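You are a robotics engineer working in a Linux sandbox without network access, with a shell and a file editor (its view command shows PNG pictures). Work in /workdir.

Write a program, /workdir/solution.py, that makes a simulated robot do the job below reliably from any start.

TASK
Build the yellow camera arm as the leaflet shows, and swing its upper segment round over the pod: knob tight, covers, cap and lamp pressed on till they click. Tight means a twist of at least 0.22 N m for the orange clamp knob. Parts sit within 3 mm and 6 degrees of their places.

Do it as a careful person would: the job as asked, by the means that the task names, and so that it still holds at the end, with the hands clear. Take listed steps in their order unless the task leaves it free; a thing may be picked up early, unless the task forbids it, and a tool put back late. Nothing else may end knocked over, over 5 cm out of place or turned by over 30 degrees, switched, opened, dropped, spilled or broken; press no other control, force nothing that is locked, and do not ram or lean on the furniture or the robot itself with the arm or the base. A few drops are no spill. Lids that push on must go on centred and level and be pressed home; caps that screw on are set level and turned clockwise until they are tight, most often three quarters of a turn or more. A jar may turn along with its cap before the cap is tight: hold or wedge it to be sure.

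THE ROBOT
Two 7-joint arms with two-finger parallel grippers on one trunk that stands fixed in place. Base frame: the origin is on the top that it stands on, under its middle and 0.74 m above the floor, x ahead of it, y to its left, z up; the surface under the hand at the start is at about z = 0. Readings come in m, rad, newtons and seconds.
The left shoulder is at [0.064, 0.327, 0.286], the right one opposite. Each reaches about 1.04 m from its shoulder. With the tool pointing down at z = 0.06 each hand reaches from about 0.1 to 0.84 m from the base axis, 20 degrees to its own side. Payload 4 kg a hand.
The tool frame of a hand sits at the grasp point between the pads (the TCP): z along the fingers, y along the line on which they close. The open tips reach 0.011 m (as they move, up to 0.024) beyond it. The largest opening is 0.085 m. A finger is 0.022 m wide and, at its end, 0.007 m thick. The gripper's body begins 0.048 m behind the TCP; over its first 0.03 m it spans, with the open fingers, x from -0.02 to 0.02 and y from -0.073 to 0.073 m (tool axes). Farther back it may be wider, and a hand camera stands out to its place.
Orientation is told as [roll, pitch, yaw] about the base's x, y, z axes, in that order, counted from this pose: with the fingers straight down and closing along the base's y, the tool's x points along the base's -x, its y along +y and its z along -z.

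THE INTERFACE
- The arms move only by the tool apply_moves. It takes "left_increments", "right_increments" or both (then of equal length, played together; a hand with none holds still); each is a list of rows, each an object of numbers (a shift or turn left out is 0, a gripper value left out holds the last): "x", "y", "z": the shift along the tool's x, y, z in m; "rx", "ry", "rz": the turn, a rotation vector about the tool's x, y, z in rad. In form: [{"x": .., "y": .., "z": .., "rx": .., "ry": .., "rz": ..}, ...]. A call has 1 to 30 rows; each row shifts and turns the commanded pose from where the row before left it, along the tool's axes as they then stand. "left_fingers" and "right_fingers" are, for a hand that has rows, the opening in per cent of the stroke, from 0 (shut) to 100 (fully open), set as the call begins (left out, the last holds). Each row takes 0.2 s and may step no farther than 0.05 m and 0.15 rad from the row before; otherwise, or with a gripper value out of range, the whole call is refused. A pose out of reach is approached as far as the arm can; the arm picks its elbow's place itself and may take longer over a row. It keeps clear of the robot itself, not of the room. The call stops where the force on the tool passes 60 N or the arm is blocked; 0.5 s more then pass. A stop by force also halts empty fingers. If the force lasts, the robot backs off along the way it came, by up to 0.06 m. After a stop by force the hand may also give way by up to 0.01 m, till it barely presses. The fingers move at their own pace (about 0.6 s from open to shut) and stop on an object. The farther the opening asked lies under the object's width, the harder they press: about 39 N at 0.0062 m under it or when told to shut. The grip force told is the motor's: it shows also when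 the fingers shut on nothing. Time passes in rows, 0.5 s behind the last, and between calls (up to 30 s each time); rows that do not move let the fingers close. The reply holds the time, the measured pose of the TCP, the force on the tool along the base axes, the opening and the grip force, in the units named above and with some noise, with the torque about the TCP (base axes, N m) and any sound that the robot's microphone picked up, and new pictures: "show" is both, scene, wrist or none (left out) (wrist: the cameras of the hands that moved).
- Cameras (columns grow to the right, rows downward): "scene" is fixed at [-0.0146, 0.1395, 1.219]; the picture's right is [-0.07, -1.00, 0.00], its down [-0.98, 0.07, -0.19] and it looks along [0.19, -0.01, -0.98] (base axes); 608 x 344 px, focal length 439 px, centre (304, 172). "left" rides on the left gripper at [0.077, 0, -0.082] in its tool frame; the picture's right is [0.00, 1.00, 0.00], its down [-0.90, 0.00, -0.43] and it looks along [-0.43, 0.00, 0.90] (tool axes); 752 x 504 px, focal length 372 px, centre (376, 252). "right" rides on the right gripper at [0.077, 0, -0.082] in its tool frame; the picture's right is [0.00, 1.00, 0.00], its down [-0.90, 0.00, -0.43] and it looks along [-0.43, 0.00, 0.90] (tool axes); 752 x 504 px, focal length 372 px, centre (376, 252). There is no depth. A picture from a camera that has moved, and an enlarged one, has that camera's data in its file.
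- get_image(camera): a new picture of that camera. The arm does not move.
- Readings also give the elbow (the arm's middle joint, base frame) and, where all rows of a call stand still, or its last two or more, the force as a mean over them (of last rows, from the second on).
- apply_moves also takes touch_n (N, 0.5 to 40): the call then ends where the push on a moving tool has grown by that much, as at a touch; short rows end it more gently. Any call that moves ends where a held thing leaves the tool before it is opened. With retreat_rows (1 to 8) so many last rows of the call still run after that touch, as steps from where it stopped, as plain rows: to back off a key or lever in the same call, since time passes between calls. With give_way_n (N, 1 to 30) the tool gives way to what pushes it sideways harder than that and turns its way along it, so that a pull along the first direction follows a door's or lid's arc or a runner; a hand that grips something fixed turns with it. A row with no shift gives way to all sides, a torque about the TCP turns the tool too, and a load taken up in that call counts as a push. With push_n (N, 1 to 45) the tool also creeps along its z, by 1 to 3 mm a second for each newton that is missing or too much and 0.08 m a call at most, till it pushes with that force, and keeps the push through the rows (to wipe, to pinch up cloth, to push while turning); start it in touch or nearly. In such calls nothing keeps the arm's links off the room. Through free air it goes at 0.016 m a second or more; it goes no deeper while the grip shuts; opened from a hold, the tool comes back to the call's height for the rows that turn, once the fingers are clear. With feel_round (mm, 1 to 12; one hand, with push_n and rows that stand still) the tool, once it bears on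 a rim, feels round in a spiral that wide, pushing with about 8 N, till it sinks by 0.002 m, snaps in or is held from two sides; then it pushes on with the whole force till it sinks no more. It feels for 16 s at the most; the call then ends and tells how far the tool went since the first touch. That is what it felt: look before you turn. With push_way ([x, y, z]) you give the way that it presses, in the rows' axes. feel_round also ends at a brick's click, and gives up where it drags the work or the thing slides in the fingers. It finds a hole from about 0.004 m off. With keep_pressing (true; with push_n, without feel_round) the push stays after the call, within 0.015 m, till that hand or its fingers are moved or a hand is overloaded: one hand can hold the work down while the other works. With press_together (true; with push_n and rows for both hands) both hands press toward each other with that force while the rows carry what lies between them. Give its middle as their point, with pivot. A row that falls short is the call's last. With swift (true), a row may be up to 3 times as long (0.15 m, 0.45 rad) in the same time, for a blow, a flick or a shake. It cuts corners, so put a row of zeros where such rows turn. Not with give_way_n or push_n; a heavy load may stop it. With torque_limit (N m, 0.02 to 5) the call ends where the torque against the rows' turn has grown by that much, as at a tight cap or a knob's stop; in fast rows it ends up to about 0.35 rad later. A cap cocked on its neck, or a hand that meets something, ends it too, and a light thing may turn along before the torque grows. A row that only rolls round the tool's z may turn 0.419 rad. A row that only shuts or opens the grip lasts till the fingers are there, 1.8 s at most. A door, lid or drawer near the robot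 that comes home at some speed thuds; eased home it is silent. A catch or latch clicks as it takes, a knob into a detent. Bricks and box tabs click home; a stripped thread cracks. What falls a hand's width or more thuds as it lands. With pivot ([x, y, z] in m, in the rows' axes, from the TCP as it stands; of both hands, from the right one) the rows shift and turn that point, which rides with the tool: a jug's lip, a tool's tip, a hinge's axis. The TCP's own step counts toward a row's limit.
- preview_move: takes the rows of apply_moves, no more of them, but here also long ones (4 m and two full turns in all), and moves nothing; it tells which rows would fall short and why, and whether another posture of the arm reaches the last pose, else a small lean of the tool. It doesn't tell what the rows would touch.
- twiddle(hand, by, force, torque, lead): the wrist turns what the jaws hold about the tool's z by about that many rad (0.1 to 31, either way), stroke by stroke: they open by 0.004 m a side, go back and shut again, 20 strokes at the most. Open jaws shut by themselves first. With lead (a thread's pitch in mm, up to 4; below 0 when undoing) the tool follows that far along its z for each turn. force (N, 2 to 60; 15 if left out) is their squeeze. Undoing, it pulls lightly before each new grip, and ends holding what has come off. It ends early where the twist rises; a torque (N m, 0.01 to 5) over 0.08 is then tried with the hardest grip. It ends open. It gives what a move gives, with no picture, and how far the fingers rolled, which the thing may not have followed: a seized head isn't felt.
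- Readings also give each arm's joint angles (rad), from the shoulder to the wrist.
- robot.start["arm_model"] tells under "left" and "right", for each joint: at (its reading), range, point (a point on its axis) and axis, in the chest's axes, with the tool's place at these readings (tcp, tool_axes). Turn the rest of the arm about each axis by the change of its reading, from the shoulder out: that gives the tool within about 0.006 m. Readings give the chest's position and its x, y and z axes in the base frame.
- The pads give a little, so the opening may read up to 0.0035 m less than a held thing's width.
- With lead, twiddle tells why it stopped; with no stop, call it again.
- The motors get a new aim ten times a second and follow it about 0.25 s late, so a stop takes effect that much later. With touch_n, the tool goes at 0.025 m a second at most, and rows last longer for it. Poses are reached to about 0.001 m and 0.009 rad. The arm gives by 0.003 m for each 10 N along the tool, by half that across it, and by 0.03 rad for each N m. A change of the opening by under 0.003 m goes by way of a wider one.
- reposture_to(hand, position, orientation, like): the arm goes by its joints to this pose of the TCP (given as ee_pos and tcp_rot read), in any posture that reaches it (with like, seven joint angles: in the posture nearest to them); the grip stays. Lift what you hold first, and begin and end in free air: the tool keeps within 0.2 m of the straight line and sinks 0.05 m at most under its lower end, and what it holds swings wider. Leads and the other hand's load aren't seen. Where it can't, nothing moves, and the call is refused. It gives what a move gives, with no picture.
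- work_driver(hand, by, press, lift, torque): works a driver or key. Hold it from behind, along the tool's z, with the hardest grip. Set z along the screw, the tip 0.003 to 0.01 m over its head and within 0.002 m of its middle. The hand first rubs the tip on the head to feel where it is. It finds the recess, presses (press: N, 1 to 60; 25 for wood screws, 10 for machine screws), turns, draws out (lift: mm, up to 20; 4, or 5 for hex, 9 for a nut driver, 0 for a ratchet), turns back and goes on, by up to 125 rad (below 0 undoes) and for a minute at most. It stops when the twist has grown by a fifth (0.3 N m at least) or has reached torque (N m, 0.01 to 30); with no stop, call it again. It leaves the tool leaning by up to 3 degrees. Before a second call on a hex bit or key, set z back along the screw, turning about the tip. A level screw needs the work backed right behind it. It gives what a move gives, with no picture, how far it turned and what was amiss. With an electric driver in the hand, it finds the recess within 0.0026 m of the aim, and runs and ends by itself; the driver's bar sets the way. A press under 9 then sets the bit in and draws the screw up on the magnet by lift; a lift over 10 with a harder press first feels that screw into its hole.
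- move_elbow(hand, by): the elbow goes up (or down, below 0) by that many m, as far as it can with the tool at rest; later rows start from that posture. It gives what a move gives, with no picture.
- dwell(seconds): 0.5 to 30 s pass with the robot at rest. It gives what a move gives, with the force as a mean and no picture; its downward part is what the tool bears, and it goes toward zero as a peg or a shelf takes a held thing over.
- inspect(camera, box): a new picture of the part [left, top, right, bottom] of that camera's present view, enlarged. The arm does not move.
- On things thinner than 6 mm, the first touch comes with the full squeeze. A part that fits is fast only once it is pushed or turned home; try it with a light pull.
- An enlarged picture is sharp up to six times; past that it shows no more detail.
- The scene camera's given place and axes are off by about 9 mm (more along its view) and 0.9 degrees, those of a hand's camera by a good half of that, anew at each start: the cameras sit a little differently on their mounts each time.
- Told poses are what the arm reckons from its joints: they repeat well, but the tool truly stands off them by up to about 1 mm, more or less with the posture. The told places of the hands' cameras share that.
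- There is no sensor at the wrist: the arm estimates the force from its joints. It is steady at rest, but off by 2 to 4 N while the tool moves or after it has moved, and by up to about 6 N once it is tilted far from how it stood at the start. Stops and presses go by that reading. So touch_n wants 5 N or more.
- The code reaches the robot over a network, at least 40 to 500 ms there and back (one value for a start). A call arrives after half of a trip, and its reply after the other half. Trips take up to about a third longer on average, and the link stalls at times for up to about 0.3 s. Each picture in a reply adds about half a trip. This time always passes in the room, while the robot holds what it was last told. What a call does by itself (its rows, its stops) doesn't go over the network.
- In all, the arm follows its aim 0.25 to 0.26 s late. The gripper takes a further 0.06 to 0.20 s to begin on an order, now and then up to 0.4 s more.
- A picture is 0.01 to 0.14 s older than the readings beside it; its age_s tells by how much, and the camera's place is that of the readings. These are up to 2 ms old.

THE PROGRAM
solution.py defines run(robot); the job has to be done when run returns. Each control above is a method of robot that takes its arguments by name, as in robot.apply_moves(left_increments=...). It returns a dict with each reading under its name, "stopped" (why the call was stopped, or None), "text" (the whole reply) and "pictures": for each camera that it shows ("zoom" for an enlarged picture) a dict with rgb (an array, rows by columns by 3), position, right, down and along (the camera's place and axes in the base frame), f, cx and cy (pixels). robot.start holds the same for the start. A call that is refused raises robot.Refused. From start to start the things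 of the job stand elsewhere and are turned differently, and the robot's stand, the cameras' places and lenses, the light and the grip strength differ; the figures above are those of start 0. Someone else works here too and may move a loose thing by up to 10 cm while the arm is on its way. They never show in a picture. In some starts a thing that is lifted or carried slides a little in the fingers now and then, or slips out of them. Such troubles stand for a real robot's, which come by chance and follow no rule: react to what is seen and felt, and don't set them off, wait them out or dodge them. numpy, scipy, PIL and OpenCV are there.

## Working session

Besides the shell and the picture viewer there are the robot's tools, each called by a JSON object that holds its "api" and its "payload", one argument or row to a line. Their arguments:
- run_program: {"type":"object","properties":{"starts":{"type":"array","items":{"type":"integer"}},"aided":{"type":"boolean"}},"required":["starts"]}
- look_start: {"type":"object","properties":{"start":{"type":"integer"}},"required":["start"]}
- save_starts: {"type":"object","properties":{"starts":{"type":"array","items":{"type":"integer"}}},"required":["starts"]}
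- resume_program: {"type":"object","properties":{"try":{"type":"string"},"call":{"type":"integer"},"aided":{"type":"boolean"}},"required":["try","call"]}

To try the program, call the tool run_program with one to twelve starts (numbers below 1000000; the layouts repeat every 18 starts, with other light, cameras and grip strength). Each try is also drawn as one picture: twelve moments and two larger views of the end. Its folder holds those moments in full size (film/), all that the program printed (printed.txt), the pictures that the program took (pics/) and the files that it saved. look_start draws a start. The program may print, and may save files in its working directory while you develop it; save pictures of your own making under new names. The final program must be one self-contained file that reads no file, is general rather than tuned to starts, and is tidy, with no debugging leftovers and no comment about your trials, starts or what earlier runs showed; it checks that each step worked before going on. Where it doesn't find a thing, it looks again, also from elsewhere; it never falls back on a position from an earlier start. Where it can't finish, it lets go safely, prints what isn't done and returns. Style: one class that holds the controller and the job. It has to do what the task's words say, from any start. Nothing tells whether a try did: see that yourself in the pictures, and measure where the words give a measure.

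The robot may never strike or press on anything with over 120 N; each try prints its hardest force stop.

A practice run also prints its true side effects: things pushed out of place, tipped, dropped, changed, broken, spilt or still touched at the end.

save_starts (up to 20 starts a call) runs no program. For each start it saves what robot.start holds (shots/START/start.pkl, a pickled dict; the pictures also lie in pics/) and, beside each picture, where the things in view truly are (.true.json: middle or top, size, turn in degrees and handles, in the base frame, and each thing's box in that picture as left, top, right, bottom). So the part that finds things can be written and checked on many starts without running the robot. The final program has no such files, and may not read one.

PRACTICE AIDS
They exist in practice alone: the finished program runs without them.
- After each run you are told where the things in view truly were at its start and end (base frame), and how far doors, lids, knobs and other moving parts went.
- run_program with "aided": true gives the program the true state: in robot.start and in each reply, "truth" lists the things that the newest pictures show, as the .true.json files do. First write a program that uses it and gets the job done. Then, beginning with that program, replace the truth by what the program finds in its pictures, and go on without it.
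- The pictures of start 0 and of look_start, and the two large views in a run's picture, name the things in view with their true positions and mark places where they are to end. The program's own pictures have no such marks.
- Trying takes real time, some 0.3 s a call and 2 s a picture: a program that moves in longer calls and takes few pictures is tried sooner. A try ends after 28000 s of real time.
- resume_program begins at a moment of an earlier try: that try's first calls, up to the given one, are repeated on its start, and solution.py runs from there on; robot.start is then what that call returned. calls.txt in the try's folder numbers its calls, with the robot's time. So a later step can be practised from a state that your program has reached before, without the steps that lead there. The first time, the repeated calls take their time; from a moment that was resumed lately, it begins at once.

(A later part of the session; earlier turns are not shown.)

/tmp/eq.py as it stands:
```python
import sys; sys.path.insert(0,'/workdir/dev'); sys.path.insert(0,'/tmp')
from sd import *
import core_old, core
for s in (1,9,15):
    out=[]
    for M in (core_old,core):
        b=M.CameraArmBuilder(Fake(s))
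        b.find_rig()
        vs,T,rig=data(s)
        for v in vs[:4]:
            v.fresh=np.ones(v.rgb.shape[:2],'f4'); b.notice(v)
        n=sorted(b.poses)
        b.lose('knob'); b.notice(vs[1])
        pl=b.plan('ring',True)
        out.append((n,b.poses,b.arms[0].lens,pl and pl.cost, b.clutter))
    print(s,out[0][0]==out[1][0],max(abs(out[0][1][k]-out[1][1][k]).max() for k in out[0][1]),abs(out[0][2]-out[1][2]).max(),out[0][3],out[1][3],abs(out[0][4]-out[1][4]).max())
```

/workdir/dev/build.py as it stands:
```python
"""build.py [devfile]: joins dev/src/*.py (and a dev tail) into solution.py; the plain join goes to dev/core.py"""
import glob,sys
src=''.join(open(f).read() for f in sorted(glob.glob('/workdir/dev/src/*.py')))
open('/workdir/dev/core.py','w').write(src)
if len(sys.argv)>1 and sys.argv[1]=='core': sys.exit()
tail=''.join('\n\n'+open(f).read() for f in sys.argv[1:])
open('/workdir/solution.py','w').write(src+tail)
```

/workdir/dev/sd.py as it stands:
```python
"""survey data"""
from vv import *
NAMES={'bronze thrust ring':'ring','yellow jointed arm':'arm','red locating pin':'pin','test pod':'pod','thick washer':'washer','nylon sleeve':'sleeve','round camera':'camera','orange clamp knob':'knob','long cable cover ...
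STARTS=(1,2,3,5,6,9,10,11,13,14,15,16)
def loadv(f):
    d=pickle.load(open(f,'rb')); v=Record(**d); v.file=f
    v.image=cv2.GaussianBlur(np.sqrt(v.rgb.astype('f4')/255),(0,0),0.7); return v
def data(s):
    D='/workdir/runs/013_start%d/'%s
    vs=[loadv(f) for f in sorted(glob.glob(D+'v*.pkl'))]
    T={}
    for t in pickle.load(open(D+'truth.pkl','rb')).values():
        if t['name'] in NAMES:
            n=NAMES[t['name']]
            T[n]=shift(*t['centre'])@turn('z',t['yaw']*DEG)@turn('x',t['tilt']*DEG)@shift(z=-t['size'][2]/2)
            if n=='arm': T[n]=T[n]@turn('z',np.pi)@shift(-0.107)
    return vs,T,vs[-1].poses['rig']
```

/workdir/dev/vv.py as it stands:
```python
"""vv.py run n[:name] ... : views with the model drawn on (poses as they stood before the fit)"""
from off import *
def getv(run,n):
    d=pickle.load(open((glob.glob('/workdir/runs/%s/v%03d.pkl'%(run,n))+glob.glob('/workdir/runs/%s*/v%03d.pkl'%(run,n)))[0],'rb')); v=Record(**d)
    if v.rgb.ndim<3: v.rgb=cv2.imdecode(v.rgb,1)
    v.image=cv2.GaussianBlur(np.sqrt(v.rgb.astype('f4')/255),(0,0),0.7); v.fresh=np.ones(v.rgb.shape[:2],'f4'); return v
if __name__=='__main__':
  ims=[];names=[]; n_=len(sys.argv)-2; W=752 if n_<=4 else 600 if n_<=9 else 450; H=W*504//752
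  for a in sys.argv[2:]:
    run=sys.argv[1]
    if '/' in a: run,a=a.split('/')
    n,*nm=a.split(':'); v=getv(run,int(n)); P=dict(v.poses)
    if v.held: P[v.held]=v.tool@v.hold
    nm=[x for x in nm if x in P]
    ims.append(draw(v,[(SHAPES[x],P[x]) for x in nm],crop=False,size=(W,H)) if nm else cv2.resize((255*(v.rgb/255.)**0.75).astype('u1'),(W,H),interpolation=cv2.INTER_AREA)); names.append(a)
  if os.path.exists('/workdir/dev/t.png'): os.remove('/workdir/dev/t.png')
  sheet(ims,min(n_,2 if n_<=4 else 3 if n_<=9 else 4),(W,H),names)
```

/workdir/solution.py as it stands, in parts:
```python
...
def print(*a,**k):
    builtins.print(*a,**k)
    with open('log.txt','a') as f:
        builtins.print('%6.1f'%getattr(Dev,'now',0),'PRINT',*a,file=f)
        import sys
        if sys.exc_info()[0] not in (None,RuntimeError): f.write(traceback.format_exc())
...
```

```bash
cd /workdir/dev; sed -i "s/b.plan('ring',True)/b.plan(next(k for k in ('ring','pod','washer') if k in b.poses),True)/; s/vs\[:4\]/vs[:7]/" /tmp/eq.py; timeout 550 python3 /tmp/eq.py
```

```text
1 True 8.370804049917524e-13 1.432187701766452e-13 0.7998920457519186 0.7998920457519468 0.0
9 True 0.0008884137199304254 1.8776777008233658e-13 0.13624815471897922 0.13623419903124723 0.022400001
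15 True 1.3555823130673161e-13 1.747441167460062e-13 0.8557700289747625 0.8557700289747934 0.0
```

```bash
cd /workdir/dev; sed -i "s/for s in (1,9,15)/for s in (9,)/" /tmp/eq.py; cat >> /tmp/eq.py <<'E'
    for k in out[0][1]: print(k, abs(out[0][1][k]-out[1][1][k]).max())
    print((abs(out[0][4]-out[1][4])>1e-4).sum())
E
timeout 550 python3 /tmp/eq.py; python3 build.py tail.py; tail -8 ../solution.py; python3 - <<'E'
import ast,re
s=open('/workdir/solution.py').read()
t=ast.parse(s)
names=[n.name for c in t.body if isinstance(c,ast.ClassDef) for n in c.body if isinstance(n,ast.FunctionDef)]+[n.name for n in t.body if isinstance(n,ast.FunctionDef)]+[x.id for n in t.body if isinstance(n,ast.Assign) for x in n.targets if isinstance(x,ast.Name)]+['functools','itertools','fft2','ifft2','minimize','next_fast_len']
print([n for n in names if len(re.findall(r'\b'+n+r'\b',s))<2])
print([a for a in set(re.findall(r'self\.(\w+) =',s)) if len(re.findall(r'self\.'+a+r'\b',s))<2])
E
```

```text
9 True 0.0008884137199304254 1.8776777008233658e-13 0.13624815471897922 0.13623419903124723 0.022400001
rig 0.0008884137199304254
long 4.869715741762093e-14
pod 0.0
short 5.1404297485291295e-12
ring 0.0
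holder 0.0
camera 0.0
lamp 0.0
washer 2.0990154059319366e-16
arm 0.0
sleeve 0.0
pin 0.0
cap 0.0
5361
        if self.persist(3, self.survey):
            self.build()
        self.persist(3, self.stand_back)
        print(f'Not done: {", ".join(dict.fromkeys(self.to_do))}.' if self.to_do else 'The camera arm is built.')


def run(robot):
    CameraArmBuilder(robot).run()
['__init__']
[]
```

```bash
cd /workdir/dev; rm -rf /tmp/src_039; cp -r src /tmp/src_039; cp ../solution.py /tmp/solution_039.py
```

```text
(no output)
```

{"api": "run_program", "payload": {
  "starts": [212,213,214,215,216,217,218,219,220,221,222,223]
}}

```text
start 212: the program ran to its end; ended at 1020 s after 400 calls; force stops 0; side effects: none; picture: runs/039_start212/film.png
truly, at the start (base frame, m): bronze thrust ring middle [0.068, 0.168, 0.004], turned -124.0 degrees; yellow jointed arm middle [0.169, -0.538, 0.025], turned -86.0 degrees; red locating pin middle [0.197, -0.091, 0.011], turned -149.0 degrees; test pod middle [0.316, -0.511, 0.022], turned -121.0 degrees; thick washer middle [0.042, -0.231, 0.004], turned 21.0 degrees; nylon sleeve middle [0.26, -0.621, 0.015], turned 99.0 degrees; round camera middle [0.268, 0.055, 0.044], turned 101.0 degrees; orange clamp knob middle [0.107, -0.168, 0.014], turned -12.0 degrees; long cable cover middle [0.003, -0.102, 0.007], turned -83.0 degrees; short cable cover middle [-0.001, -0.478, 0.007], turned 57.0 degrees; grey elbow cap middle [0.385, -0.609, 0.008], turned -73.0 degrees; green signal lamp middle [0.149, -0.239, 0.013], turned 124.0 degrees; pen pot middle [0.575, 0.0, 0.049], turned -90.0 degrees; leaflet middle [0.526, -0.359, 0.133], turned -89.0 degrees; camera arm upper segment middle [0.174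, -0.601, 0.049], turned to 0.0 degrees (shut 0.0, open 120.0); parts holder middle [0.355, 0.08, 0.013], turned -90.0 degrees
truly, at the end (base frame, m): yellow jointed arm middle [0.35, -0.192, 0.113], turned -90.0 degrees; red locating pin middle [0.35, -0.075, 0.106], turned 82.0 degrees; test pod middle [0.248, -0.359, 0.03], turned -45.0 degrees; thick washer middle [0.351, -0.13, 0.142], turned 45.0 degrees; nylon sleeve middle [0.25, -0.361, 0.141], turned -173.0 degrees; round camera middle [0.25, -0.361, 0.154], turned 41.0 degrees; orange clamp knob middle [0.35, -0.13, 0.159], turned -42.0 degrees; long cable cover middle [0.35, -0.216, 0.118], turned -90.0 degrees; short cable cover middle [0.299, -0.331, 0.149], turned -149.0 degrees; grey elbow cap middle [0.35, -0.3, 0.155], turned -42.0 degrees; green signal lamp middle [0.25, -0.361, 0.205], turned 153.0 degrees
truly, parts that move: camera arm upper segment turns from 0 (shut) to 120 (open) degrees: 0 at the start, 0 to 121 on the way, 120.9 at the end
Trouble: the arm does not show in its place.
The camera arm is built.

start 213: the program ran to its end; ended at 1385 s after 674 calls; force stops 0; side effects: none; picture: runs/039_start213/film.png
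truly, at the start (base frame, m): bronze thrust ring middle [0.252, 0.353, 0.004], turned 7.0 degrees; yellow jointed arm middle [0.174, -0.123, 0.025], turned 101.0 degrees; red locating pin middle [0.191, 0.606, 0.007], turned 41.0 degrees; test pod middle [0.487, -0.344, 0.022], turned -16.0 degrees; thick washer middle [0.158, 0.264, 0.004], turned 90.0 degrees; nylon sleeve middle [0.375, -0.087, 0.015], turned 19.0 degrees; round camera middle [0.317, 0.33, 0.027], turned 1.0 degrees; orange clamp knob middle [0.253, 0.136, 0.014], turned 11.0 degrees; long cable cover middle [0.442, 0.546, 0.007], turned -83.0 degrees; short cable cover middle [0.337, -0.162, 0.007], turned 28.0 degrees; grey elbow cap middle [0.119, 0.132, 0.008], turned 122.0 degrees; green signal lamp middle [0.426, -0.237, 0.013], turned 18.0 degrees; camera arm upper segment middle [0.162, -0.061, 0.049], turned to 0.0 degrees (shut 0.0, open 120.0); leaflet middle [0.617, 0.045, 0.133], turned -90.0 degrees; parts holder middle [0.352, 0.468, 0.013], turned -89.0 degrees
truly, at the end (base frame, m): bronze thrust ring middle [0.45, 0.27, 0.084], turned -21.0 degrees; yellow jointed arm middle [0.45, 0.208, 0.113], turned -90.0 degrees; red locating pin middle [0.45, 0.325, 0.106], turned 8.0 degrees; test pod middle [0.347, 0.041, 0.03], turned 29.0 degrees; thick washer middle [0.451, 0.271, 0.142], turned 60.0 degrees; nylon sleeve middle [0.347, 0.042, 0.141], turned 34.0 degrees; round camera middle [0.26, 0.132, 0.042], turned 76.0 degrees; orange clamp knob middle [0.45, 0.27, 0.159], turned 12.0 degrees; long cable cover middle [0.45, 0.184, 0.118], turned -90.0 degrees; short cable cover middle [0.397, 0.071, 0.149], turned 30.0 degrees; grey elbow cap middle [0.449, 0.1, 0.155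], turned 82.0 degrees; green signal lamp middle [0.426, -0.237, 0.013], turned 18.0 degrees
truly, parts that move: camera arm upper segment turns from 0 (shut) to 120 (open) degrees: 0 at the start, 0 to 121.1 on the way, 120 at the end
Trouble: the camera slipped out of the fingers.
Trouble: the camera is not where it was seen.
Trouble: the camera is not where it was seen.
Trouble: the camera is not where it was seen.
Trouble: the camera is not where it was seen.
Trouble: the camera is not where it was seen.
Trouble: the camera is not where it was seen.
Trouble: the camera is not where it was seen.
Trouble: the camera is not where it was seen.
Trouble: the camera is not where it was seen.
Trouble: the camera is not where it was seen.
Trouble: the camera is not where it was seen.
Trouble: the camera is not in sight.
Trouble: the camera is not where it was seen.
Not done: camera, lamp.

start 214: the program ran to its end; ended at 779 s after 356 calls; force stops 0; side effects: none; picture: runs/039_start214/film.png
truly, at the start (base frame, m): bronze thrust ring middle [0.438, -0.048, 0.004], turned 3.0 degrees; yellow jointed arm middle [0.044, -0.616, 0.025], turned 68.0 degrees; red locating pin middle [0.149, -0.032, 0.007], turned -7.0 degrees; test pod middle [0.32, -0.577, 0.022], turned -176.0 degrees; thick washer middle [0.186, 0.059, 0.004], turned -47.0 degrees; nylon sleeve middle [0.332, -0.478, 0.015], turned 99.0 degrees; round camera middle [0.478, 0.042, 0.044], turned -3.0 degrees; orange clamp knob middle [0.094, -0.177, 0.014], turned 113.0 degrees; long cable cover middle [0.22, 0.215, 0.007], turned -31.0 degrees; green signal lamp middle [0.368, -0.423, 0.013], turned 57.0 degrees; leaflet middle [0.522, -0.313, 0.133], turned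 -91.0 degrees; pen pot middle [0.575, 0.0, 0.049], turned -90.0 degrees; tape measure middle [0.575, -0.66, 0.033], turned -110.0 degrees; camera arm upper segment middle [0.068, -0.557, 0.049], turned to 0.0 degrees (shut 0.0, open 120.0); parts holder middle [0.355, 0.08, 0.013], turned -90.0 degrees; two-way radio middle [0.57, -0.78, 0.093], turned -78.0 degrees
truly, at the end (base frame, m): yellow jointed arm middle [0.35, -0.193, 0.113], turned -90.0 degrees; red locating pin middle [0.35, -0.075, 0.106], turned -10.0 degrees; test pod middle [0.248, -0.36, 0.03], turned -146.0 degrees; thick washer middle [0.35, -0.129, 0.142], turned -92.0 degrees; nylon sleeve middle [0.247, -0.359, 0.141], turned 67.0 degrees; round camera middle [0.247, -0.359, 0.154], turned -93.0 degrees; orange clamp knob middle [0.35, -0.13, 0.159], turned 95.0 degrees; long cable cover middle [0.35, -0.216, 0.118], turned -89.0 degrees; short cable cover middle [0.298, -0.33, 0.149], turned 30.0 degrees; grey elbow cap middle [0.35, -0.3, 0.155], turned -84.0 degrees; green signal lamp middle [0.247, -0.359, 0.205], turned 71.0 degrees
truly, parts that move: camera arm upper segment turns from 0 (shut) to 120 (open) degrees: 0 at the start, 0 to 120.1 on the way, 120.1 at the end
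Trouble: the short was missed.
The camera arm is built.

start 215: the program ran to its end; ended at 792 s after 356 calls; force stops 0; side effects: none; picture: runs/039_start215/film.png
truly, at the start (base frame, m): bronze thrust ring middle [0.191, 0.18, 0.004], turned -23.0 degrees; yellow jointed arm middle [0.313, -0.419, 0.025], turned 2.0 degrees; red locating pin middle [0.321, 0.376, 0.007], turned -56.0 degrees; test pod middle [0.234, -0.336, 0.022], turned 160.0 degrees; thick washer middle [0.243, 0.439, 0.004], turned 63.0 degrees; nylon sleeve middle [0.134, 0.099, 0.015], turned 67.0 degrees; round camera middle [0.494, 0.518, 0.044], turned 121.0 degrees; long cable cover middle [0.187, 0.27, 0.007], turned 153.0 degrees; short cable cover middle [0.416, -0.275, 0.007], turned 39.0 degrees; grey elbow cap middle [0.285, -0.239, 0.008], turned -132.0 degrees; green signal lamp middle [0.214, -0.006, 0.013], turned 6.0 degrees; leaflet middle [0.575, -0.013, 0.133], turned -90.0 degrees; parts holder middle [0.405, 0.43, 0.013], turned -90.0 degrees; pen pot middle [0.625, 0.35, 0.049], turned -90.0 degrees
truly, at the end (base frame, m): yellow jointed arm middle [0.4, 0.158, 0.113], turned -90.0 degrees; test pod middle [0.298, -0.01, 0.03], turned 175.0 degrees; thick washer middle [0.401, 0.22, 0.142], turned 34.0 degrees; nylon sleeve middle [0.299, -0.01, 0.141], turned 114.0 degrees; round camera middle [0.3, -0.011, 0.154], turned 60.0 degrees; orange clamp knob middle [0.4, 0.22, 0.159], turned 92.0 degrees; long cable cover middle [0.4, 0.134, 0.118], turned 91.0 degrees; short cable cover middle [0.349, 0.019, 0.149], turned 30.0 degrees; grey elbow cap middle [0.401, 0.05, 0.155], turned -101.0 degrees; green signal lamp middle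 [0.3, -0.011, 0.205], turned 21.0 degrees
truly, parts that move: camera arm upper segment turns from 0 (shut) to 120 (open) degrees: 0 at the start, 0 to 120.9 on the way, 120.6 at the end
The camera arm is built.

start 216: the program ran to its end; ended at 723 s after 331 calls; force stops 0; side effects: none; picture: runs/039_start216/film.png
truly, at the start (base frame, m): bronze thrust ring middle [0.153, 0.243, 0.004], turned 167.0 degrees; yellow jointed arm middle [0.322, -0.25, 0.025], turned -63.0 degrees; red locating pin middle [0.341, 0.431, 0.007], turned -141.0 degrees; test pod middle [0.412, -0.449, 0.022], turned -97.0 degrees; thick washer middle [0.437, 0.51, 0.004], turned -132.0 degrees; nylon sleeve middle [0.086, -0.172, 0.015], turned 97.0 degrees; round camera middle [0.166, 0.316, 0.044], turned 138.0 degrees; orange clamp knob middle [0.251, 0.262, 0.014], turned 94.0 degrees; long cable cover middle [0.267, 0.521, 0.007], turned -76.0 degrees; short cable cover middle [0.205, 0.036, 0.007], turned -1.0 degrees; grey elbow cap middle [0.253, 0.099, 0.008], turned -119.0 degrees; green signal lamp middle [0.191, -0.121, 0.013], turned 177.0 degrees; parts holder middle [0.455, 0.38, 0.013], turned -90.0 degrees; leaflet middle [0.624, -0.045, 0.133], turned -90.0 degrees; pen pot middle [0.675, 0.3, 0.049], turned -90.0 degrees; camera arm upper segment middle [0.351, -0.307, 0.049], turned to 0.0 degrees (shut 0.0, open 120.0)
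truly, at the end (base frame, m): yellow jointed arm middle [0.45, 0.108, 0.113], turned -90.0 degrees; red locating pin middle [0.45, 0.225, 0.106], turned 23.0 degrees; test pod middle [0.347, -0.059, 0.03], turned -37.0 degrees; thick washer middle [0.45, 0.17, 0.142], turned -176.0 degrees; nylon sleeve middle [0.349, -0.059, 0.141], turned 126.0 degrees; round camera middle [0.349, -0.059, 0.154], turned 138.0 degrees; orange clamp knob middle [0.45, 0.17, 0.159], turned 20.0 degrees; long cable cover middle [0.45, 0.084, 0.118], turned -90.0 degrees; short cable cover middle [0.399, -0.03, 0.149], turned -150.0 degrees; grey elbow cap middle [0.451, 0.0, 0.155], turned -164.0 degrees; green signal lamp middle [0.349, -0.059, 0.205], turned 147.0 degrees
truly, parts that move: camera arm upper segment turns from 0 (shut) to 120 (open) degrees: 0 at the start, 0 to 120.2 on the way, 119.9 at the end
The camera arm is built.

start 217: the program ran to its end; ended at 798 s after 342 calls; force stops 0; side effects: none; picture: runs/039_start217/film.png
truly, at the start (base frame, m): bronze thrust ring middle [0.168, 0.237, 0.004], turned 122.0 degrees; yellow jointed arm middle [0.171, -0.126, 0.025], turned 67.0 degrees; red locating pin middle [0.585, 0.338, 0.007], turned -4.0 degrees; test pod middle [0.461, -0.202, 0.022], turned 131.0 degrees; thick washer middle [0.33, 0.484, 0.004], turned -96.0 degrees; nylon sleeve middle [0.475, -0.058, 0.015], turned -101.0 degrees; round camera middle [0.226, 0.467, 0.044], turned 69.0 degrees; orange clamp knob middle [0.319, 0.568, 0.014], turned 146.0 degrees; long cable cover middle [0.523, 0.646, 0.007], turned -105.0 degrees; short cable cover middle [0.305, -0.13, 0.007], turned -85.0 degrees;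 grey elbow cap middle [0.404, -0.117, 0.008], turned -117.0 degrees; green signal lamp middle [0.175, 0.107, 0.013], turned 63.0 degrees; parts holder middle [0.455, 0.48, 0.013], turned -90.0 degrees; leaflet middle [0.625, 0.042, 0.133], turned -90.0 degrees; pen pot middle [0.675, 0.4, 0.049], turned -90.0 degrees; insulating tape middle [0.65, 0.53, 0.01], turned -90.0 degrees
truly, at the end (base frame, m): yellow jointed arm middle [0.45, 0.208, 0.113], turned -90.0 degrees; red locating pin middle [0.45, 0.325, 0.106], turned 80.0 degrees; test pod middle [0.347, 0.041, 0.03], turned 147.0 degrees; thick washer middle [0.45, 0.27, 0.142], turned -119.0 degrees; nylon sleeve middle [0.349, 0.04, 0.141], turned -119.0 degrees; round camera middle [0.349, 0.039, 0.154], turned 9.0 degrees; orange clamp knob middle [0.45, 0.27, 0.159], turned 44.0 degrees; long cable cover middle [0.45, 0.184, 0.118], turned -90.0 degrees; short cable cover middle [0.398, 0.069, 0.149], turned 31.0 degrees; grey elbow cap middle [0.45, 0.1, 0.155], turned -86.0 degrees; green signal lamp middle [0.349, 0.039, 0.205], turned 93.0 degrees
truly, parts that move: camera arm upper segment turns from 0 (shut) to 120 (open) degrees: 0 at the start, 0 to 121 on the way, 120.9 at the end
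The camera arm is built.

start 218: the program ran to its end; ended at 931 s after 442 calls; force stops 0; side effects: none; picture: runs/039_start218/film.png
truly, at the start (base frame, m): bronze thrust ring middle [0.226, 0.287, 0.004], turned 101.0 degrees; yellow jointed arm middle [0.263, -0.241, 0.025], turned 14.0 degrees; red locating pin middle [0.393, 0.235, 0.008], turned -102.0 degrees; test pod middle [0.409, -0.388, 0.022], turned 166.0 degrees; thick washer middle [0.21, 0.392, 0.004], turned 108.0 degrees; nylon sleeve middle [0.198, -0.358, 0.015], turned -97.0 degrees; round camera middle [0.527, 0.369, 0.044], turned 72.0 degrees; orange clamp knob middle [0.408, 0.482, 0.014], turned -127.0 degrees; long cable cover middle [0.177, 0.119, 0.007], turned 11.0 degrees; short cable cover middle [0.506, -0.401, 0.007], turned 42.0 degrees; grey elbow cap middle [0.165, -0.102, 0.008], turned 95.0 degrees; green signal lamp middle [0.282, -0.367, 0.013], turned 113.0 degrees; camera arm upper segment middle [0.324, -0.225, 0.049], turned to 0.0 degrees (shut 0.0, open 120.0); leaflet middle [0.574, -0.095, 0.133], turned -90.0 degrees; parts holder middle [0.432, 0.303, 0.013], turned -88.0 degrees; pen pot middle [0.625, 0.25, 0.049], turned -90.0 degrees
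truly, at the end (base frame, m): yellow jointed arm middle [0.401, 0.057, 0.113], turned -89.0 degrees; red locating pin middle [0.399, 0.175, 0.106], turned 80.0 degrees; test pod middle [0.298, -0.108, 0.03], turned -149.0 degrees; thick washer middle [0.401, 0.121, 0.142], turned 95.0 degrees; nylon sleeve middle [0.303, -0.112, 0.141], turned -95.0 degrees; round camera middle [0.303, -0.112, 0.154], turned -3.0 degrees; orange clamp knob middle [0.4, 0.12, 0.159], turned 145.0 degrees; long cable cover middle [0.402, 0.034, 0.118], turned -89.0 degrees; short cable cover middle [0.352, -0.082, 0.149], turned 32.0 degrees; grey elbow cap middle [0.403, -0.05, 0.155], turned 131.0 degrees; green signal lamp middle [0.303, -0.112, 0.205], turned 129.0 degrees
truly, parts that move: camera arm upper segment turns from 0 (shut) to 120 (open) degrees: 0 at the start, 0 to 120.9 on the way, 120.7 at the end
Trouble: the cap does not show in its place.
Trouble: the short slipped out of the fingers.
The camera arm is built.

start 219: the program ran to its end; ended at 809 s after 373 calls; force stops 0; side effects: none; picture: runs/039_start219/film.png
truly, at the start (base frame, m): bronze thrust ring middle [0.068, 0.103, 0.004], turned -62.0 degrees; yellow jointed arm middle [0.364, -0.259, 0.025], turned -23.0 degrees; red locating pin middle [0.256, -0.001, 0.007], turned 172.0 degrees; test pod middle [0.362, -0.422, 0.022], turned -157.0 degrees; thick washer middle [0.183, 0.019, 0.004], turned 140.0 degrees; nylon sleeve middle [0.227, -0.116, 0.015], turned 40.0 degrees; round camera middle [0.285, 0.194, 0.044], turned 75.0 degrees; orange clamp knob middle [0.098, 0.206, 0.014], turned -105.0 degrees; long cable cover middle [0.206, 0.276, 0.007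], turned -76.0 degrees; short cable cover middle [0.163, -0.231, 0.007], turned 31.0 degrees; grey elbow cap middle [0.522, -0.4, 0.008], turned -69.0 degrees; green signal lamp middle [0.292, -0.41, 0.013], turned 51.0 degrees; camera arm upper segment middle [0.422, -0.284, 0.049], turned to 0.0 degrees (shut 0.0, open 120.0); tape measure middle [0.675, -0.46, 0.033], turned -110.0 degrees; two-way radio middle [0.67, -0.58, 0.093], turned -78.0 degrees; leaflet middle [0.624, -0.13, 0.133], turned -89.0 degrees
truly, at the end (base frame, m): bronze thrust ring middle [0.45, 0.07, 0.084], turned -93.0 degrees; yellow jointed arm middle [0.45, 0.008, 0.113], turned -90.0 degrees; red locating pin middle [0.45, 0.125, 0.106], turned 68.0 degrees; test pod middle [0.349, -0.159, 0.03], turned -112.0 degrees; thick washer middle [0.45, 0.071, 0.142], turned 95.0 degrees; nylon sleeve middle [0.347, -0.159, 0.141], turned 10.0 degrees; round camera middle [0.348, -0.158, 0.154], turned 30.0 degrees; orange clamp knob middle [0.45, 0.07, 0.159], turned -177.0 degrees; long cable cover middle [0.45, -0.016, 0.118], turned -90.0 degrees; short cable cover middle [0.398, -0.13, 0.149], turned 30.0 degrees; grey elbow cap middle [0.45, -0.1, 0.155], turned -23.0 degrees; green signal lamp middle [0.348, -0.158, 0.205], turned 96.0 degrees
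truly, parts that move: camera arm upper segment turns from 0 (shut) to 120 (open) degrees: 0 at the start, 0 to 120.1 on the way, 119.8 at the end
Trouble: the long was missed.
The camera arm is built.

start 220: the program ran to its end; ended at 795 s after 351 calls; force stops 0; side effects: none; picture: runs/039_start220/film.png
truly, at the start (base frame, m): bronze thrust ring middle [0.118, 0.167, 0.004], turned -52.0 degrees; yellow jointed arm middle [0.259, -0.307, 0.025], turned -93.0 degrees; red locating pin middle [0.328, 0.278, 0.007], turned 119.0 degrees; test pod middle [0.372, -0.42, 0.022], turned 177.0 degrees; thick washer middle [0.218, 0.097, 0.004], turned -93.0 degrees; nylon sleeve middle [0.492, -0.518, 0.015], turned 76.0 degrees; round camera middle [0.255, 0.352, 0.044], turned 101.0 degrees; orange clamp knob middle [0.285, 0.164, 0.014], turned 84.0 degrees; long cable cover middle [0.294, 0.461, 0.007], turned -18.0 degrees; short cable cover middle [0.348, -0.245, 0.007], turned -27.0 degrees; grey elbow cap middle [0.24, -0.13, 0.008], turned 169.0 degrees; green signal lamp middle [0.179, -0.206, 0.013], turned -122.0 degrees; leaflet middle [0.618, -0.069, 0.133], turned -92.0 degrees; camera arm upper segment middle [0.256, -0.37, 0.049], turned to 0.0 degrees (shut 0.0, open 120.0); tape measure middle [0.675, -0.41, 0.033], turned -110.0 degrees; two-way radio middle [0.67, -0.53, 0.093], turned -78.0 degrees
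truly, at the end (base frame, m): bronze thrust ring middle [0.45, 0.12, 0.084], turned -97.0 degrees; yellow jointed arm middle [0.45, 0.058, 0.113], turned -90.0 degrees; red locating pin middle [0.45, 0.176, 0.106], turned -33.0 degrees; test pod middle [0.348, -0.109, 0.03], turned -139.0 degrees; thick washer middle [0.45, 0.12, 0.142], turned -106.0 degrees; nylon sleeve middle [0.349, -0.109, 0.141], turned 138.0 degrees; round camera middle [0.348, -0.109, 0.154], turned 56.0 degrees; orange clamp knob middle [0.45, 0.12, 0.159], turned 9.0 degrees; long cable cover middle [0.45, 0.035, 0.119], turned -90.0 degrees; short cable cover middle [0.399, -0.08, 0.149], turned 30.0 degrees; grey elbow cap middle [0.451, -0.05, 0.155], turned 154.0 degrees; green signal lamp middle [0.348, -0.11, 0.205], turned -107.0 degrees
truly, parts that move: camera arm upper segment turns from 0 (shut) to 120 (open) degrees: 0 at the start, 0 to 120.3 on the way, 120.2 at the end
Trouble: the washer slipped out of the fingers.
The camera arm is built.

start 221: the program ran to its end; ended at 2107 s after 722 calls; force stops 0; side effects: none; picture: runs/039_start221/film.png
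truly, at the start (base frame, m): bronze thrust ring middle [0.209, 0.704, 0.004], turned -139.0 degrees; yellow jointed arm middle [-0.17, -0.003, 0.025], turned -80.0 degrees; red locating pin middle [0.294, 0.611, 0.007], turned -8.0 degrees; test pod middle [0.23, -0.173, 0.022], turned 153.0 degrees; thick washer middle [-0.075, 0.577, 0.004], turned 51.0 degrees; nylon sleeve middle [0.327, -0.155, 0.015], turned -162.0 degrees; round camera middle [0.341, 0.444, 0.044], turned 152.0 degrees; orange clamp knob middle [0.023, 0.184, 0.014], turned -121.0 degrees; long cable cover middle [-0.008, 0.456, 0.007], turned 139.0 degrees; short cable cover middle [0.139, 0.001, 0.007], turned 130.0 degrees; grey elbow cap middle [0.103, -0.127, 0.008], turned 13.0 degrees; green signal lamp middle [-0.058, 0.166, 0.013], turned -165.0 degrees; pen pot middle [0.425, 0.45, 0.049], turned -90.0 degrees; leaflet middle [0.374, 0.105, 0.133], turned -90.0 degrees; insulating tape middle [0.4, 0.58, 0.01], turned -90.0 degrees; parts holder middle [0.205, 0.53, 0.013], turned -90.0 degrees
truly, at the end (base frame, m): bronze thrust ring middle [0.163, 0.523, 0.019], turned 36.0 degrees; yellow jointed arm middle [-0.17, -0.003, 0.025], turned -80.0 degrees; red locating pin middle [0.294, 0.611, 0.007], turned -8.0 degrees; test pod middle [0.098, 0.092, 0.03], turned 168.0 degrees; thick washer middle [-0.075, 0.577, 0.004], turned 51.0 degrees; nylon sleeve middle [0.327, -0.155, 0.015], turned -162.0 degrees; orange clamp knob middle [0.023, 0.184, 0.014], turned -121.0 degrees; long cable cover middle [-0.008, 0.456, 0.007], turned 139.0 degrees; short cable cover middle [0.139, 0.001, 0.007], turned 130.0 degrees; grey elbow cap middle [0.103, -0.127, 0.008], turned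 13.0 degrees; green signal lamp middle [-0.058, 0.166, 0.013], turned -165.0 degrees
truly, parts that move: camera arm upper segment turns from 0 (shut) to 120 (open) degrees: 0 at the start, 0 to 0 on the way, 0 at the end
Trouble: the ring slipped out of the fingers.
Trouble: the ring is not where it was seen.
Trouble: the ring is not in sight.
Trouble: the ring is not where it was seen.
Trouble: the ring is not in sight.
Trouble: the ring is not in sight.
Trouble: the ring is not in sight.
Trouble: the ring is not in sight.
Trouble: the ring is not in sight.
Trouble: the ring is not in sight.
Trouble: the ring is not in sight.
Trouble: the ring is not in sight.
Trouble: the ring is not in sight.
Trouble: the ring is not in sight.
Not done: ring, arm, pin, swing, washer, knob, cap, short, long, sleeve, camera, lamp.

start 222: the program ran to its end; ended at 801 s after 357 calls; force stops 0; side effects: none; picture: runs/039_start222/film.png
truly, at the start (base frame, m): bronze thrust ring middle [0.116, 0.154, 0.004], turned 79.0 degrees; yellow jointed arm middle [0.23, -0.319, 0.025], turned 67.0 degrees; red locating pin middle [0.495, 0.213, 0.009], turned 83.0 degrees; test pod middle [0.407, -0.468, 0.022], turned 78.0 degrees; thick washer middle [0.561, 0.062, 0.004], turned -99.0 degrees; nylon sleeve middle [0.179, -0.148, 0.015], turned -162.0 degrees; round camera middle [0.306, 0.115, 0.044], turned 160.0 degrees; long cable cover middle [0.403, 0.351, 0.007], turned 3.0 degrees; short cable cover middle [0.269, -0.564, 0.007], turned -162.0 degrees; grey elbow cap middle [0.189, -0.519, 0.008], turned -91.0 degrees; green signal lamp middle [0.371, -0.345, 0.013], turned -59.0 degrees; camera arm upper segment middle [0.255, -0.261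, 0.049], turned to 0.0 degrees (shut 0.0, open 120.0); leaflet middle [0.624, -0.245, 0.133], turned -90.0 degrees; parts holder middle [0.433, 0.191, 0.013], turned -99.0 degrees; tape measure middle [0.675, -0.56, 0.033], turned -110.0 degrees
truly, at the end (base frame, m): bronze thrust ring middle [0.45, -0.03, 0.084], turned 24.0 degrees; yellow jointed arm middle [0.45, -0.092, 0.113], turned -90.0 degrees; red locating pin middle [0.45, 0.025, 0.106], turned 21.0 degrees; test pod middle [0.348, -0.258, 0.03], turned 93.0 degrees; thick washer middle [0.451, -0.03, 0.142], turned -98.0 degrees; nylon sleeve middle [0.349, -0.26, 0.141], turned -180.0 degrees; round camera middle [0.349, -0.26, 0.154], turned 145.0 degrees; orange clamp knob middle [0.45, -0.03, 0.159], turned -116.0 degrees; long cable cover middle [0.45, -0.116, 0.118], turned -90.0 degrees; short cable cover middle [0.399, -0.23, 0.149], turned -149.0 degrees; grey elbow cap middle [0.451, -0.2, 0.155], turned -15.0 degrees; green signal lamp middle [0.349, -0.26, 0.205], turned -60.0 degrees
truly, parts that move: camera arm upper segment turns from 0 (shut) to 120 (open) degrees: 0 at the start, 0 to 120.7 on the way, 120.3 at the end
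The camera arm is built.

start 223: the program ran to its end; ended at 706 s after 328 calls; force stops 0; side effects: none; picture: runs/039_start223/film.png
truly, at the start (base frame, m): bronze thrust ring middle [0.225, 0.232, 0.004], turned 176.0 degrees; yellow jointed arm middle [0.237, -0.276, 0.025], turned -99.0 degrees; red locating pin middle [0.305, 0.329, 0.007], turned 161.0 degrees; test pod middle [0.477, -0.427, 0.022], turned -8.0 degrees; thick washer middle [0.298, 0.244, 0.004], turned -151.0 degrees; nylon sleeve middle [0.448, -0.352, 0.015], turned -6.0 degrees; round camera middle [0.33, 0.458, 0.044], turned -170.0 degrees; orange clamp knob middle [0.197, -0.011, 0.014], turned -162.0 degrees; long cable cover middle [0.259, 0.09, 0.007], turned 86.0 degrees; short cable cover middle [0.354, -0.498, 0.007], turned 64.0 degrees; grey elbow cap middle [0.479, -0.528, 0.008], turned -92.0 degrees; green signal lamp middle [0.321, -0.225, 0.013], turned -166.0 degrees; leaflet middle [0.624, -0.145, 0.133], turned -90.0 degrees; camera arm upper segment middle [0.227, -0.338, 0.049], turned to 0.0 degrees (shut 0.0, open 120.0); tape measure middle [0.675, -0.46, 0.033], turned -110.0 degrees; parts holder middle [0.455, 0.28, 0.013], turned -90.0 degrees
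truly, at the end (base frame, m): bronze thrust ring middle [0.45, 0.07, 0.084], turned 130.0 degrees; yellow jointed arm middle [0.45, 0.008, 0.113], turned -90.0 degrees; red locating pin middle [0.45, 0.125, 0.106], turned 25.0 degrees; test pod middle [0.348, -0.159, 0.03], turned 82.0 degrees; thick washer middle [0.45, 0.07, 0.142], turned 179.0 degrees; nylon sleeve middle [0.347, -0.159, 0.141], turned 9.0 degrees; round camera middle [0.348, -0.16, 0.154], turned 100.0 degrees; orange clamp knob middle [0.45, 0.07, 0.159], turned -153.0 degrees; long cable cover middle [0.45, -0.016, 0.118], turned 90.0 degrees; short cable cover middle [0.397, -0.13, 0.149], turned 30.0 degrees; grey elbow cap middle [0.449, -0.1, 0.155], turned -47.0 degrees; green signal lamp middle [0.348, -0.16, 0.205], turned -152.0 degrees
truly, parts that move: camera arm upper segment turns from 0 (shut) to 120 (open) degrees: 0 at the start, 0 to 120.4 on the way, 120.4 at the end
The camera arm is built.
```

View /workdir/runs/039_start213/film.png

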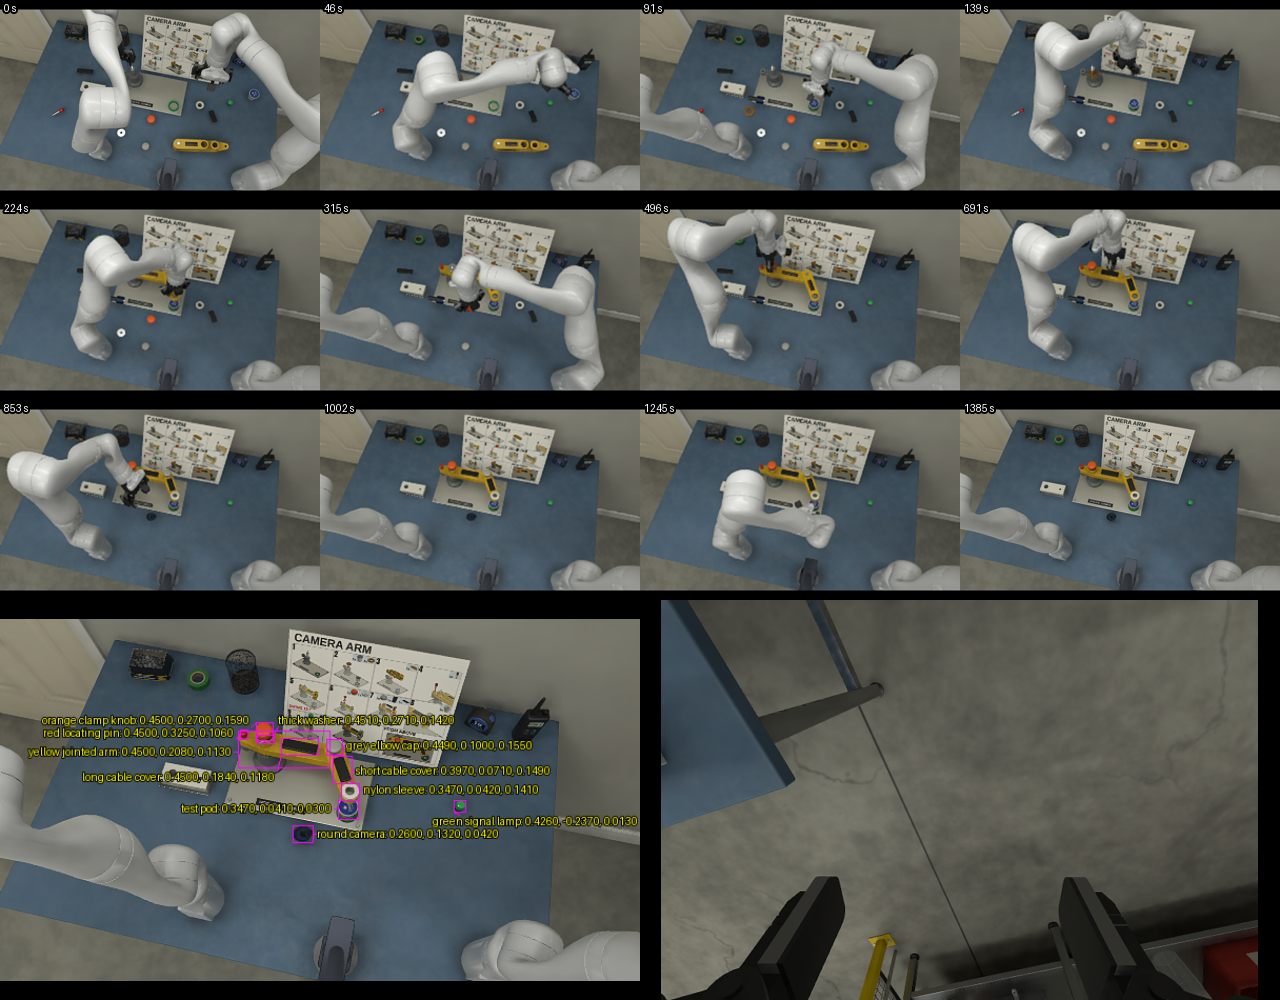

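View /workdir/runs/039_start221/film.png

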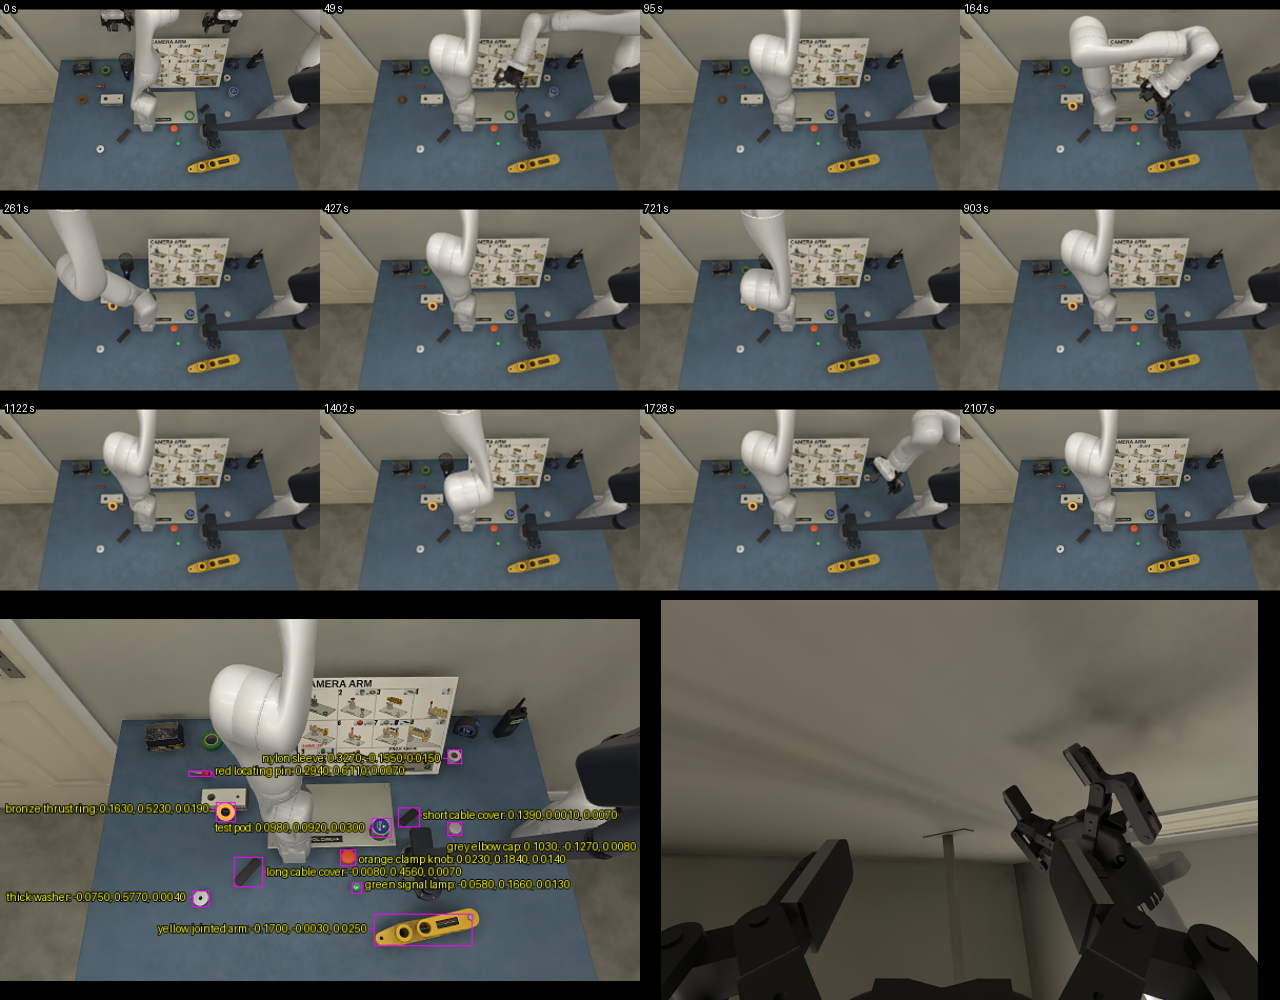

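```bash
cd /workdir/dev; cat sheet.py cv.py t_p.py; sed -n 78,100p common.py; ls ../runs/039_start213 | head; ls ../runs/039_start213/pics | wc -l; sed -n 1,6p ../runs/039_start213/calls.txt | cut -c1-200
```

```text
import sys,glob,cv2,numpy as np,os
run,a,b=sys.argv[1],int(sys.argv[2]),int(sys.argv[3]); cols=int(sys.argv[4]) if len(sys.argv)>4 else 4
fs=[f for f in sorted(glob.glob('/workdir/runs/%s/pics/*.png'%run)) if a<=int(os.path.basename(f).split('_')[0])<=b]
W=1500//cols; H=W*2//3; ims=[]
for f in fs:
    im=cv2.imread(f); s=min(W/im.shape[1],H/im.shape[0]); im=cv2.resize(im,None,fx=s,fy=s,interpolation=cv2.INTER_AREA)
    c=np.zeros((H,W,3),np.uint8); c[:im.shape[0],:im.shape[1]]=im[:H,:W]; cv2.putText(c,os.path.basename(f)[:-4],(4,16),0,0.55,(0,255,255),2); ims.append(c)
while len(ims)%cols: ims.append(ims[0]*0)
cv2.imwrite('/workdir/dev/t.png',np.vstack([np.hstack(ims[i:i+cols]) for i in range(0,len(ims),cols)]))
"""views of a clean run, with the lens of a logged run on the same start"""
from vv import *
import json
def cam(j):
    T=shift(*j['position']); T[:3,:3]=np.transpose([j['right'],j['down'],j['along']]); return T
def cleanview(run,pic,logged,side,width=0.085):
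    vs=[getv(logged,n) for n in range(1,12)]; ref=next(v for v in vs if v.side==side)
    js=[cam(json.load(open(f))) for f in sorted(glob.glob('/workdir/runs/%s/pics/0[0-9][0-9]_%s.json'%(logged,side))) if '.true' not in f]
    T=min(js,key=lambda T:norm(T-ref.pose)); told=inv(ref.tool)@T
    j=json.load(open('/workdir/runs/%s/pics/%s.json'%(run,pic))); j['rgb']=cv2.imread('/workdir/runs/%s/pics/%s.png'%(run,pic))[...,::-1].copy()
    a=Record(pose=cam(j)@inv(told),lens=ref.lens,width=width); return B.view_of(a,j)
def run(robot):
    b=Dev.__new__(Dev); b.__dict__.update(pickle.load(open('/workdir/runs/029_start207/state148.pkl','rb'))); b.robot=Spy(robot); b.troubles=(RuntimeError,ValueError,robot.Refused); b.note(robot.start)
    for a in b.arms: a.rest=None; a.parked=False; a.held=None
    b.poses['washer']=b.arms[1].pose.copy(); b.lose('washer'); b.to_do=['washer','swing','knob'][:1]; b.troubled=False
    try: b.build(); print('left',b.to_do)
    except Exception as e:
        print('FAILED',repr(e)); b.log(traceback.format_exc())
    import glob
    for run,call in runs:
        d=pickle.load(open('/workdir/runs/%s/state%d.pkl'%(run,call),'rb'))
        if all(abs(a.q-robot.start[a.side+'_joint angles']).max()<0.02 for a in d['arms']): break
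    else: raise SystemExit('no state')
    b=Dev.__new__(Dev); b.__dict__.update(d); b.robot=Spy(robot); b.robot.n=call; b.troubles=(RuntimeError,ValueError,robot.Refused); b.note(robot.start); b.failures=[]
    if 'to_do' not in d:
        nm=[l.split()[2] for l in open('/workdir/runs/%s/log.txt'%run) if ' ===== ' in l and l.split()[3]=='#%d'%call][0]
        b.to_do=list(STEPS[STEPS.index(nm):])
    b.to_do=b.to_do[:steps]
    return b
calls.txt
film
film.png
pics
printed.txt
solution.py
272
1 9.7 s reposture_to
2 13.4 s reposture_to
3 17.7 s reposture_to
4 18.7 s dwell
5 18.8 s get_image
6 23.3 s apply_moves
```

```bash
cd /workdir/dev; ls ../runs/039_start213/pics/*.png | xargs -n1 basename | tr '\n' ' ' | cut -c1-1500; echo; ls ../runs/039_start221/pics/*.png | xargs -n1 basename | tr '\n' ' ' | cut -c1-500; grep -n "get_image\|inspect" ../runs/039_start213/calls.txt | awk '{printf "%s(%s) ",$1,$2}' | cut -c1-1500
```

```text
000_left.png 000_right.png 000_scene.png 007_left.png 011_left.png 015_left.png 019_left.png 023_left.png 037_zoom.png 048_zoom.png 055_zoom.png 062_zoom.png 072_zoom.png 079_zoom.png 093_zoom.png 103_zoom.png 110_zoom.png 115_zoom.png 120_zoom.png 129_zoom.png 136_zoom.png 141_zoom.png 151_zoom.png 161_zoom.png 171_zoom.png 179_zoom.png 186_zoom.png 190_zoom.png 200_zoom.png 205_zoom.png 211_zoom.png 223_right.png 227_zoom.png 238_zoom.png 246_zoom.png 296_zoom.png 307_zoom.png 316_zoom.png 323_zoom.png 328_zoom.png 336_zoom.png 343_zoom.png 352_zoom.png 360_zoom.png 367_zoom.png 372_zoom.png 380_zoom.png 386_zoom.png 390_zoom.png 395_zoom.png 405_left.png 408_left.png 411_zoom.png 423_zoom.png 427_right.png 430_right.png 434_zoom.png 438_right.png 441_right.png 445_right.png 450_left.png 455_right.png 460_left.png 465_zoom.png 468_left.png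 471_left.png 474_left.png 477_left.png 481_left.png 484_left.png 489_zoom.png 493_left.png 496_left.png 499_left.png 503_left.png 506_zoom.png 509_left.png 512_left.png 515_left.png 519_left.png 523_left.png 526_left.png 529_zoom.png 532_left.png 535_left.png 538_left.png 542_left.png 548_right.png 553_left.png 560_zoom.png 564_right.png 567_right.png 570_right.png 574_right.png 581_left.png 584_left.png 588_zoom.png 592_left.png 595_left.png 598_left.png 602_left.png 606_left.png 609_left.png 612_zoom.png 615_left.png 618_left.png 621_left.png 625_left.png 630_right.png 636_left.png 645_zoom.png 649_right.png 652_right.png 659_left.png 6

000_left.png 000_right.png 000_scene.png 004_left.png 012_left.png 016_left.png 026_right.png 030_right.png 034_right.png 039_zoom.png 050_zoom.png 057_zoom.png 071_zoom.png 083_left.png 087_left.png 091_left.png 096_left.png 102_left.png 106_left.png 111_left.png 114_zoom.png 118_left.png 121_left.png 125_left.png 136_right.png 142_right.png 151_left.png 156_left.png 160_left.png 163_left.png 169_left.png 174_left.png 178_left.png 183_left.png 186_left.png 190_left.png 199_right.png 204_right.p
5:5(18.8) 8:8(24.4) 11:11(32.5) 14:14(41.5) 17:17(47.2) 27:27(70.3) 36:36(80.8) 42:42(88.8) 48:48(95.8) 56:56(105.4) 62:62(117.2) 73:73(143.4) 81:81(157.4) 87:87(172.6) 91:91(177.9) 95:95(188.7) 103:103(199.2) 109:109(209.7) 114:114(215.2) 123:123(228.8) 132:132(238.4) 141:141(262.5) 148:148(271.3) 154:154(280.3) 158:158(286.8) 167:167(296.6) 172:172(302.1) 178:178(308.6) 189:189(328.8) 192:192(334.5) 202:202(356.8) 210:210(367.1) 251:251(592.0) 262:262(614.7) 270:270(624.0) 277:277(633.4) 282:282(639.4) 290:290(648.4) 296:296(655.5) 305:305(673.3) 313:313(682.9) 319:319(691.8) 324:324(697.5) 332:332(706.6) 338:338(715.3) 342:342(719.8) 346:346(731.0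) 356:356(746.0) 359:359(750.6) 362:362(756.9) 373:373(779.2) 377:377(783.4) 380:380(788.9) 384:384(794.7) 388:388(798.5) 391:391(803.0) 394:394(809.6) 399:399(823.7) 404:404(834.9) 409:409(847.2) 413:413(855.5) 416:416(858.3) 419:419(864.2) 422:422(872.6) 425:425(878.5) 429:429(887.1) 432:432(891.5) 436:436(899.3) 440:440(903.5) 443:443(909.5) 446:446(915.7) 450:450(924.7) 453:453(931.5) 456:456(934.1) 459:459(939.3) 462:462(945.3) 465:465(950.3) 469:469(959.6) 472:472(964.1) 475:475(970.5) 478:478(973.3) 481:481(979.0) 484:484(987.7) 488:488(998.1) 493:493(1008.8) 498:498(1020.8) 505:505(1037.3) 509:509(1043.0) 512:512(1047.1) 515:515(1052.1) 518:518(1058.8) 525:525(1077.3) 528:528(1081.5) 532:532(1094.7) 536:536(1098.5) 539:539(1104.1) 542:542(1111.3) 545:545(1117.2) 549:549(1125.0) 552:552(1129.9) 555:555(1135.1) 558:558(1139.
```

```bash
cd /workdir/dev; python3 sheet.py 039_start213 390 434 3; cp t.png /tmp/a.png; python3 sheet.py 039_start221 71 114 3; cp t.png /tmp/b.png
```

```text
(no output)
```

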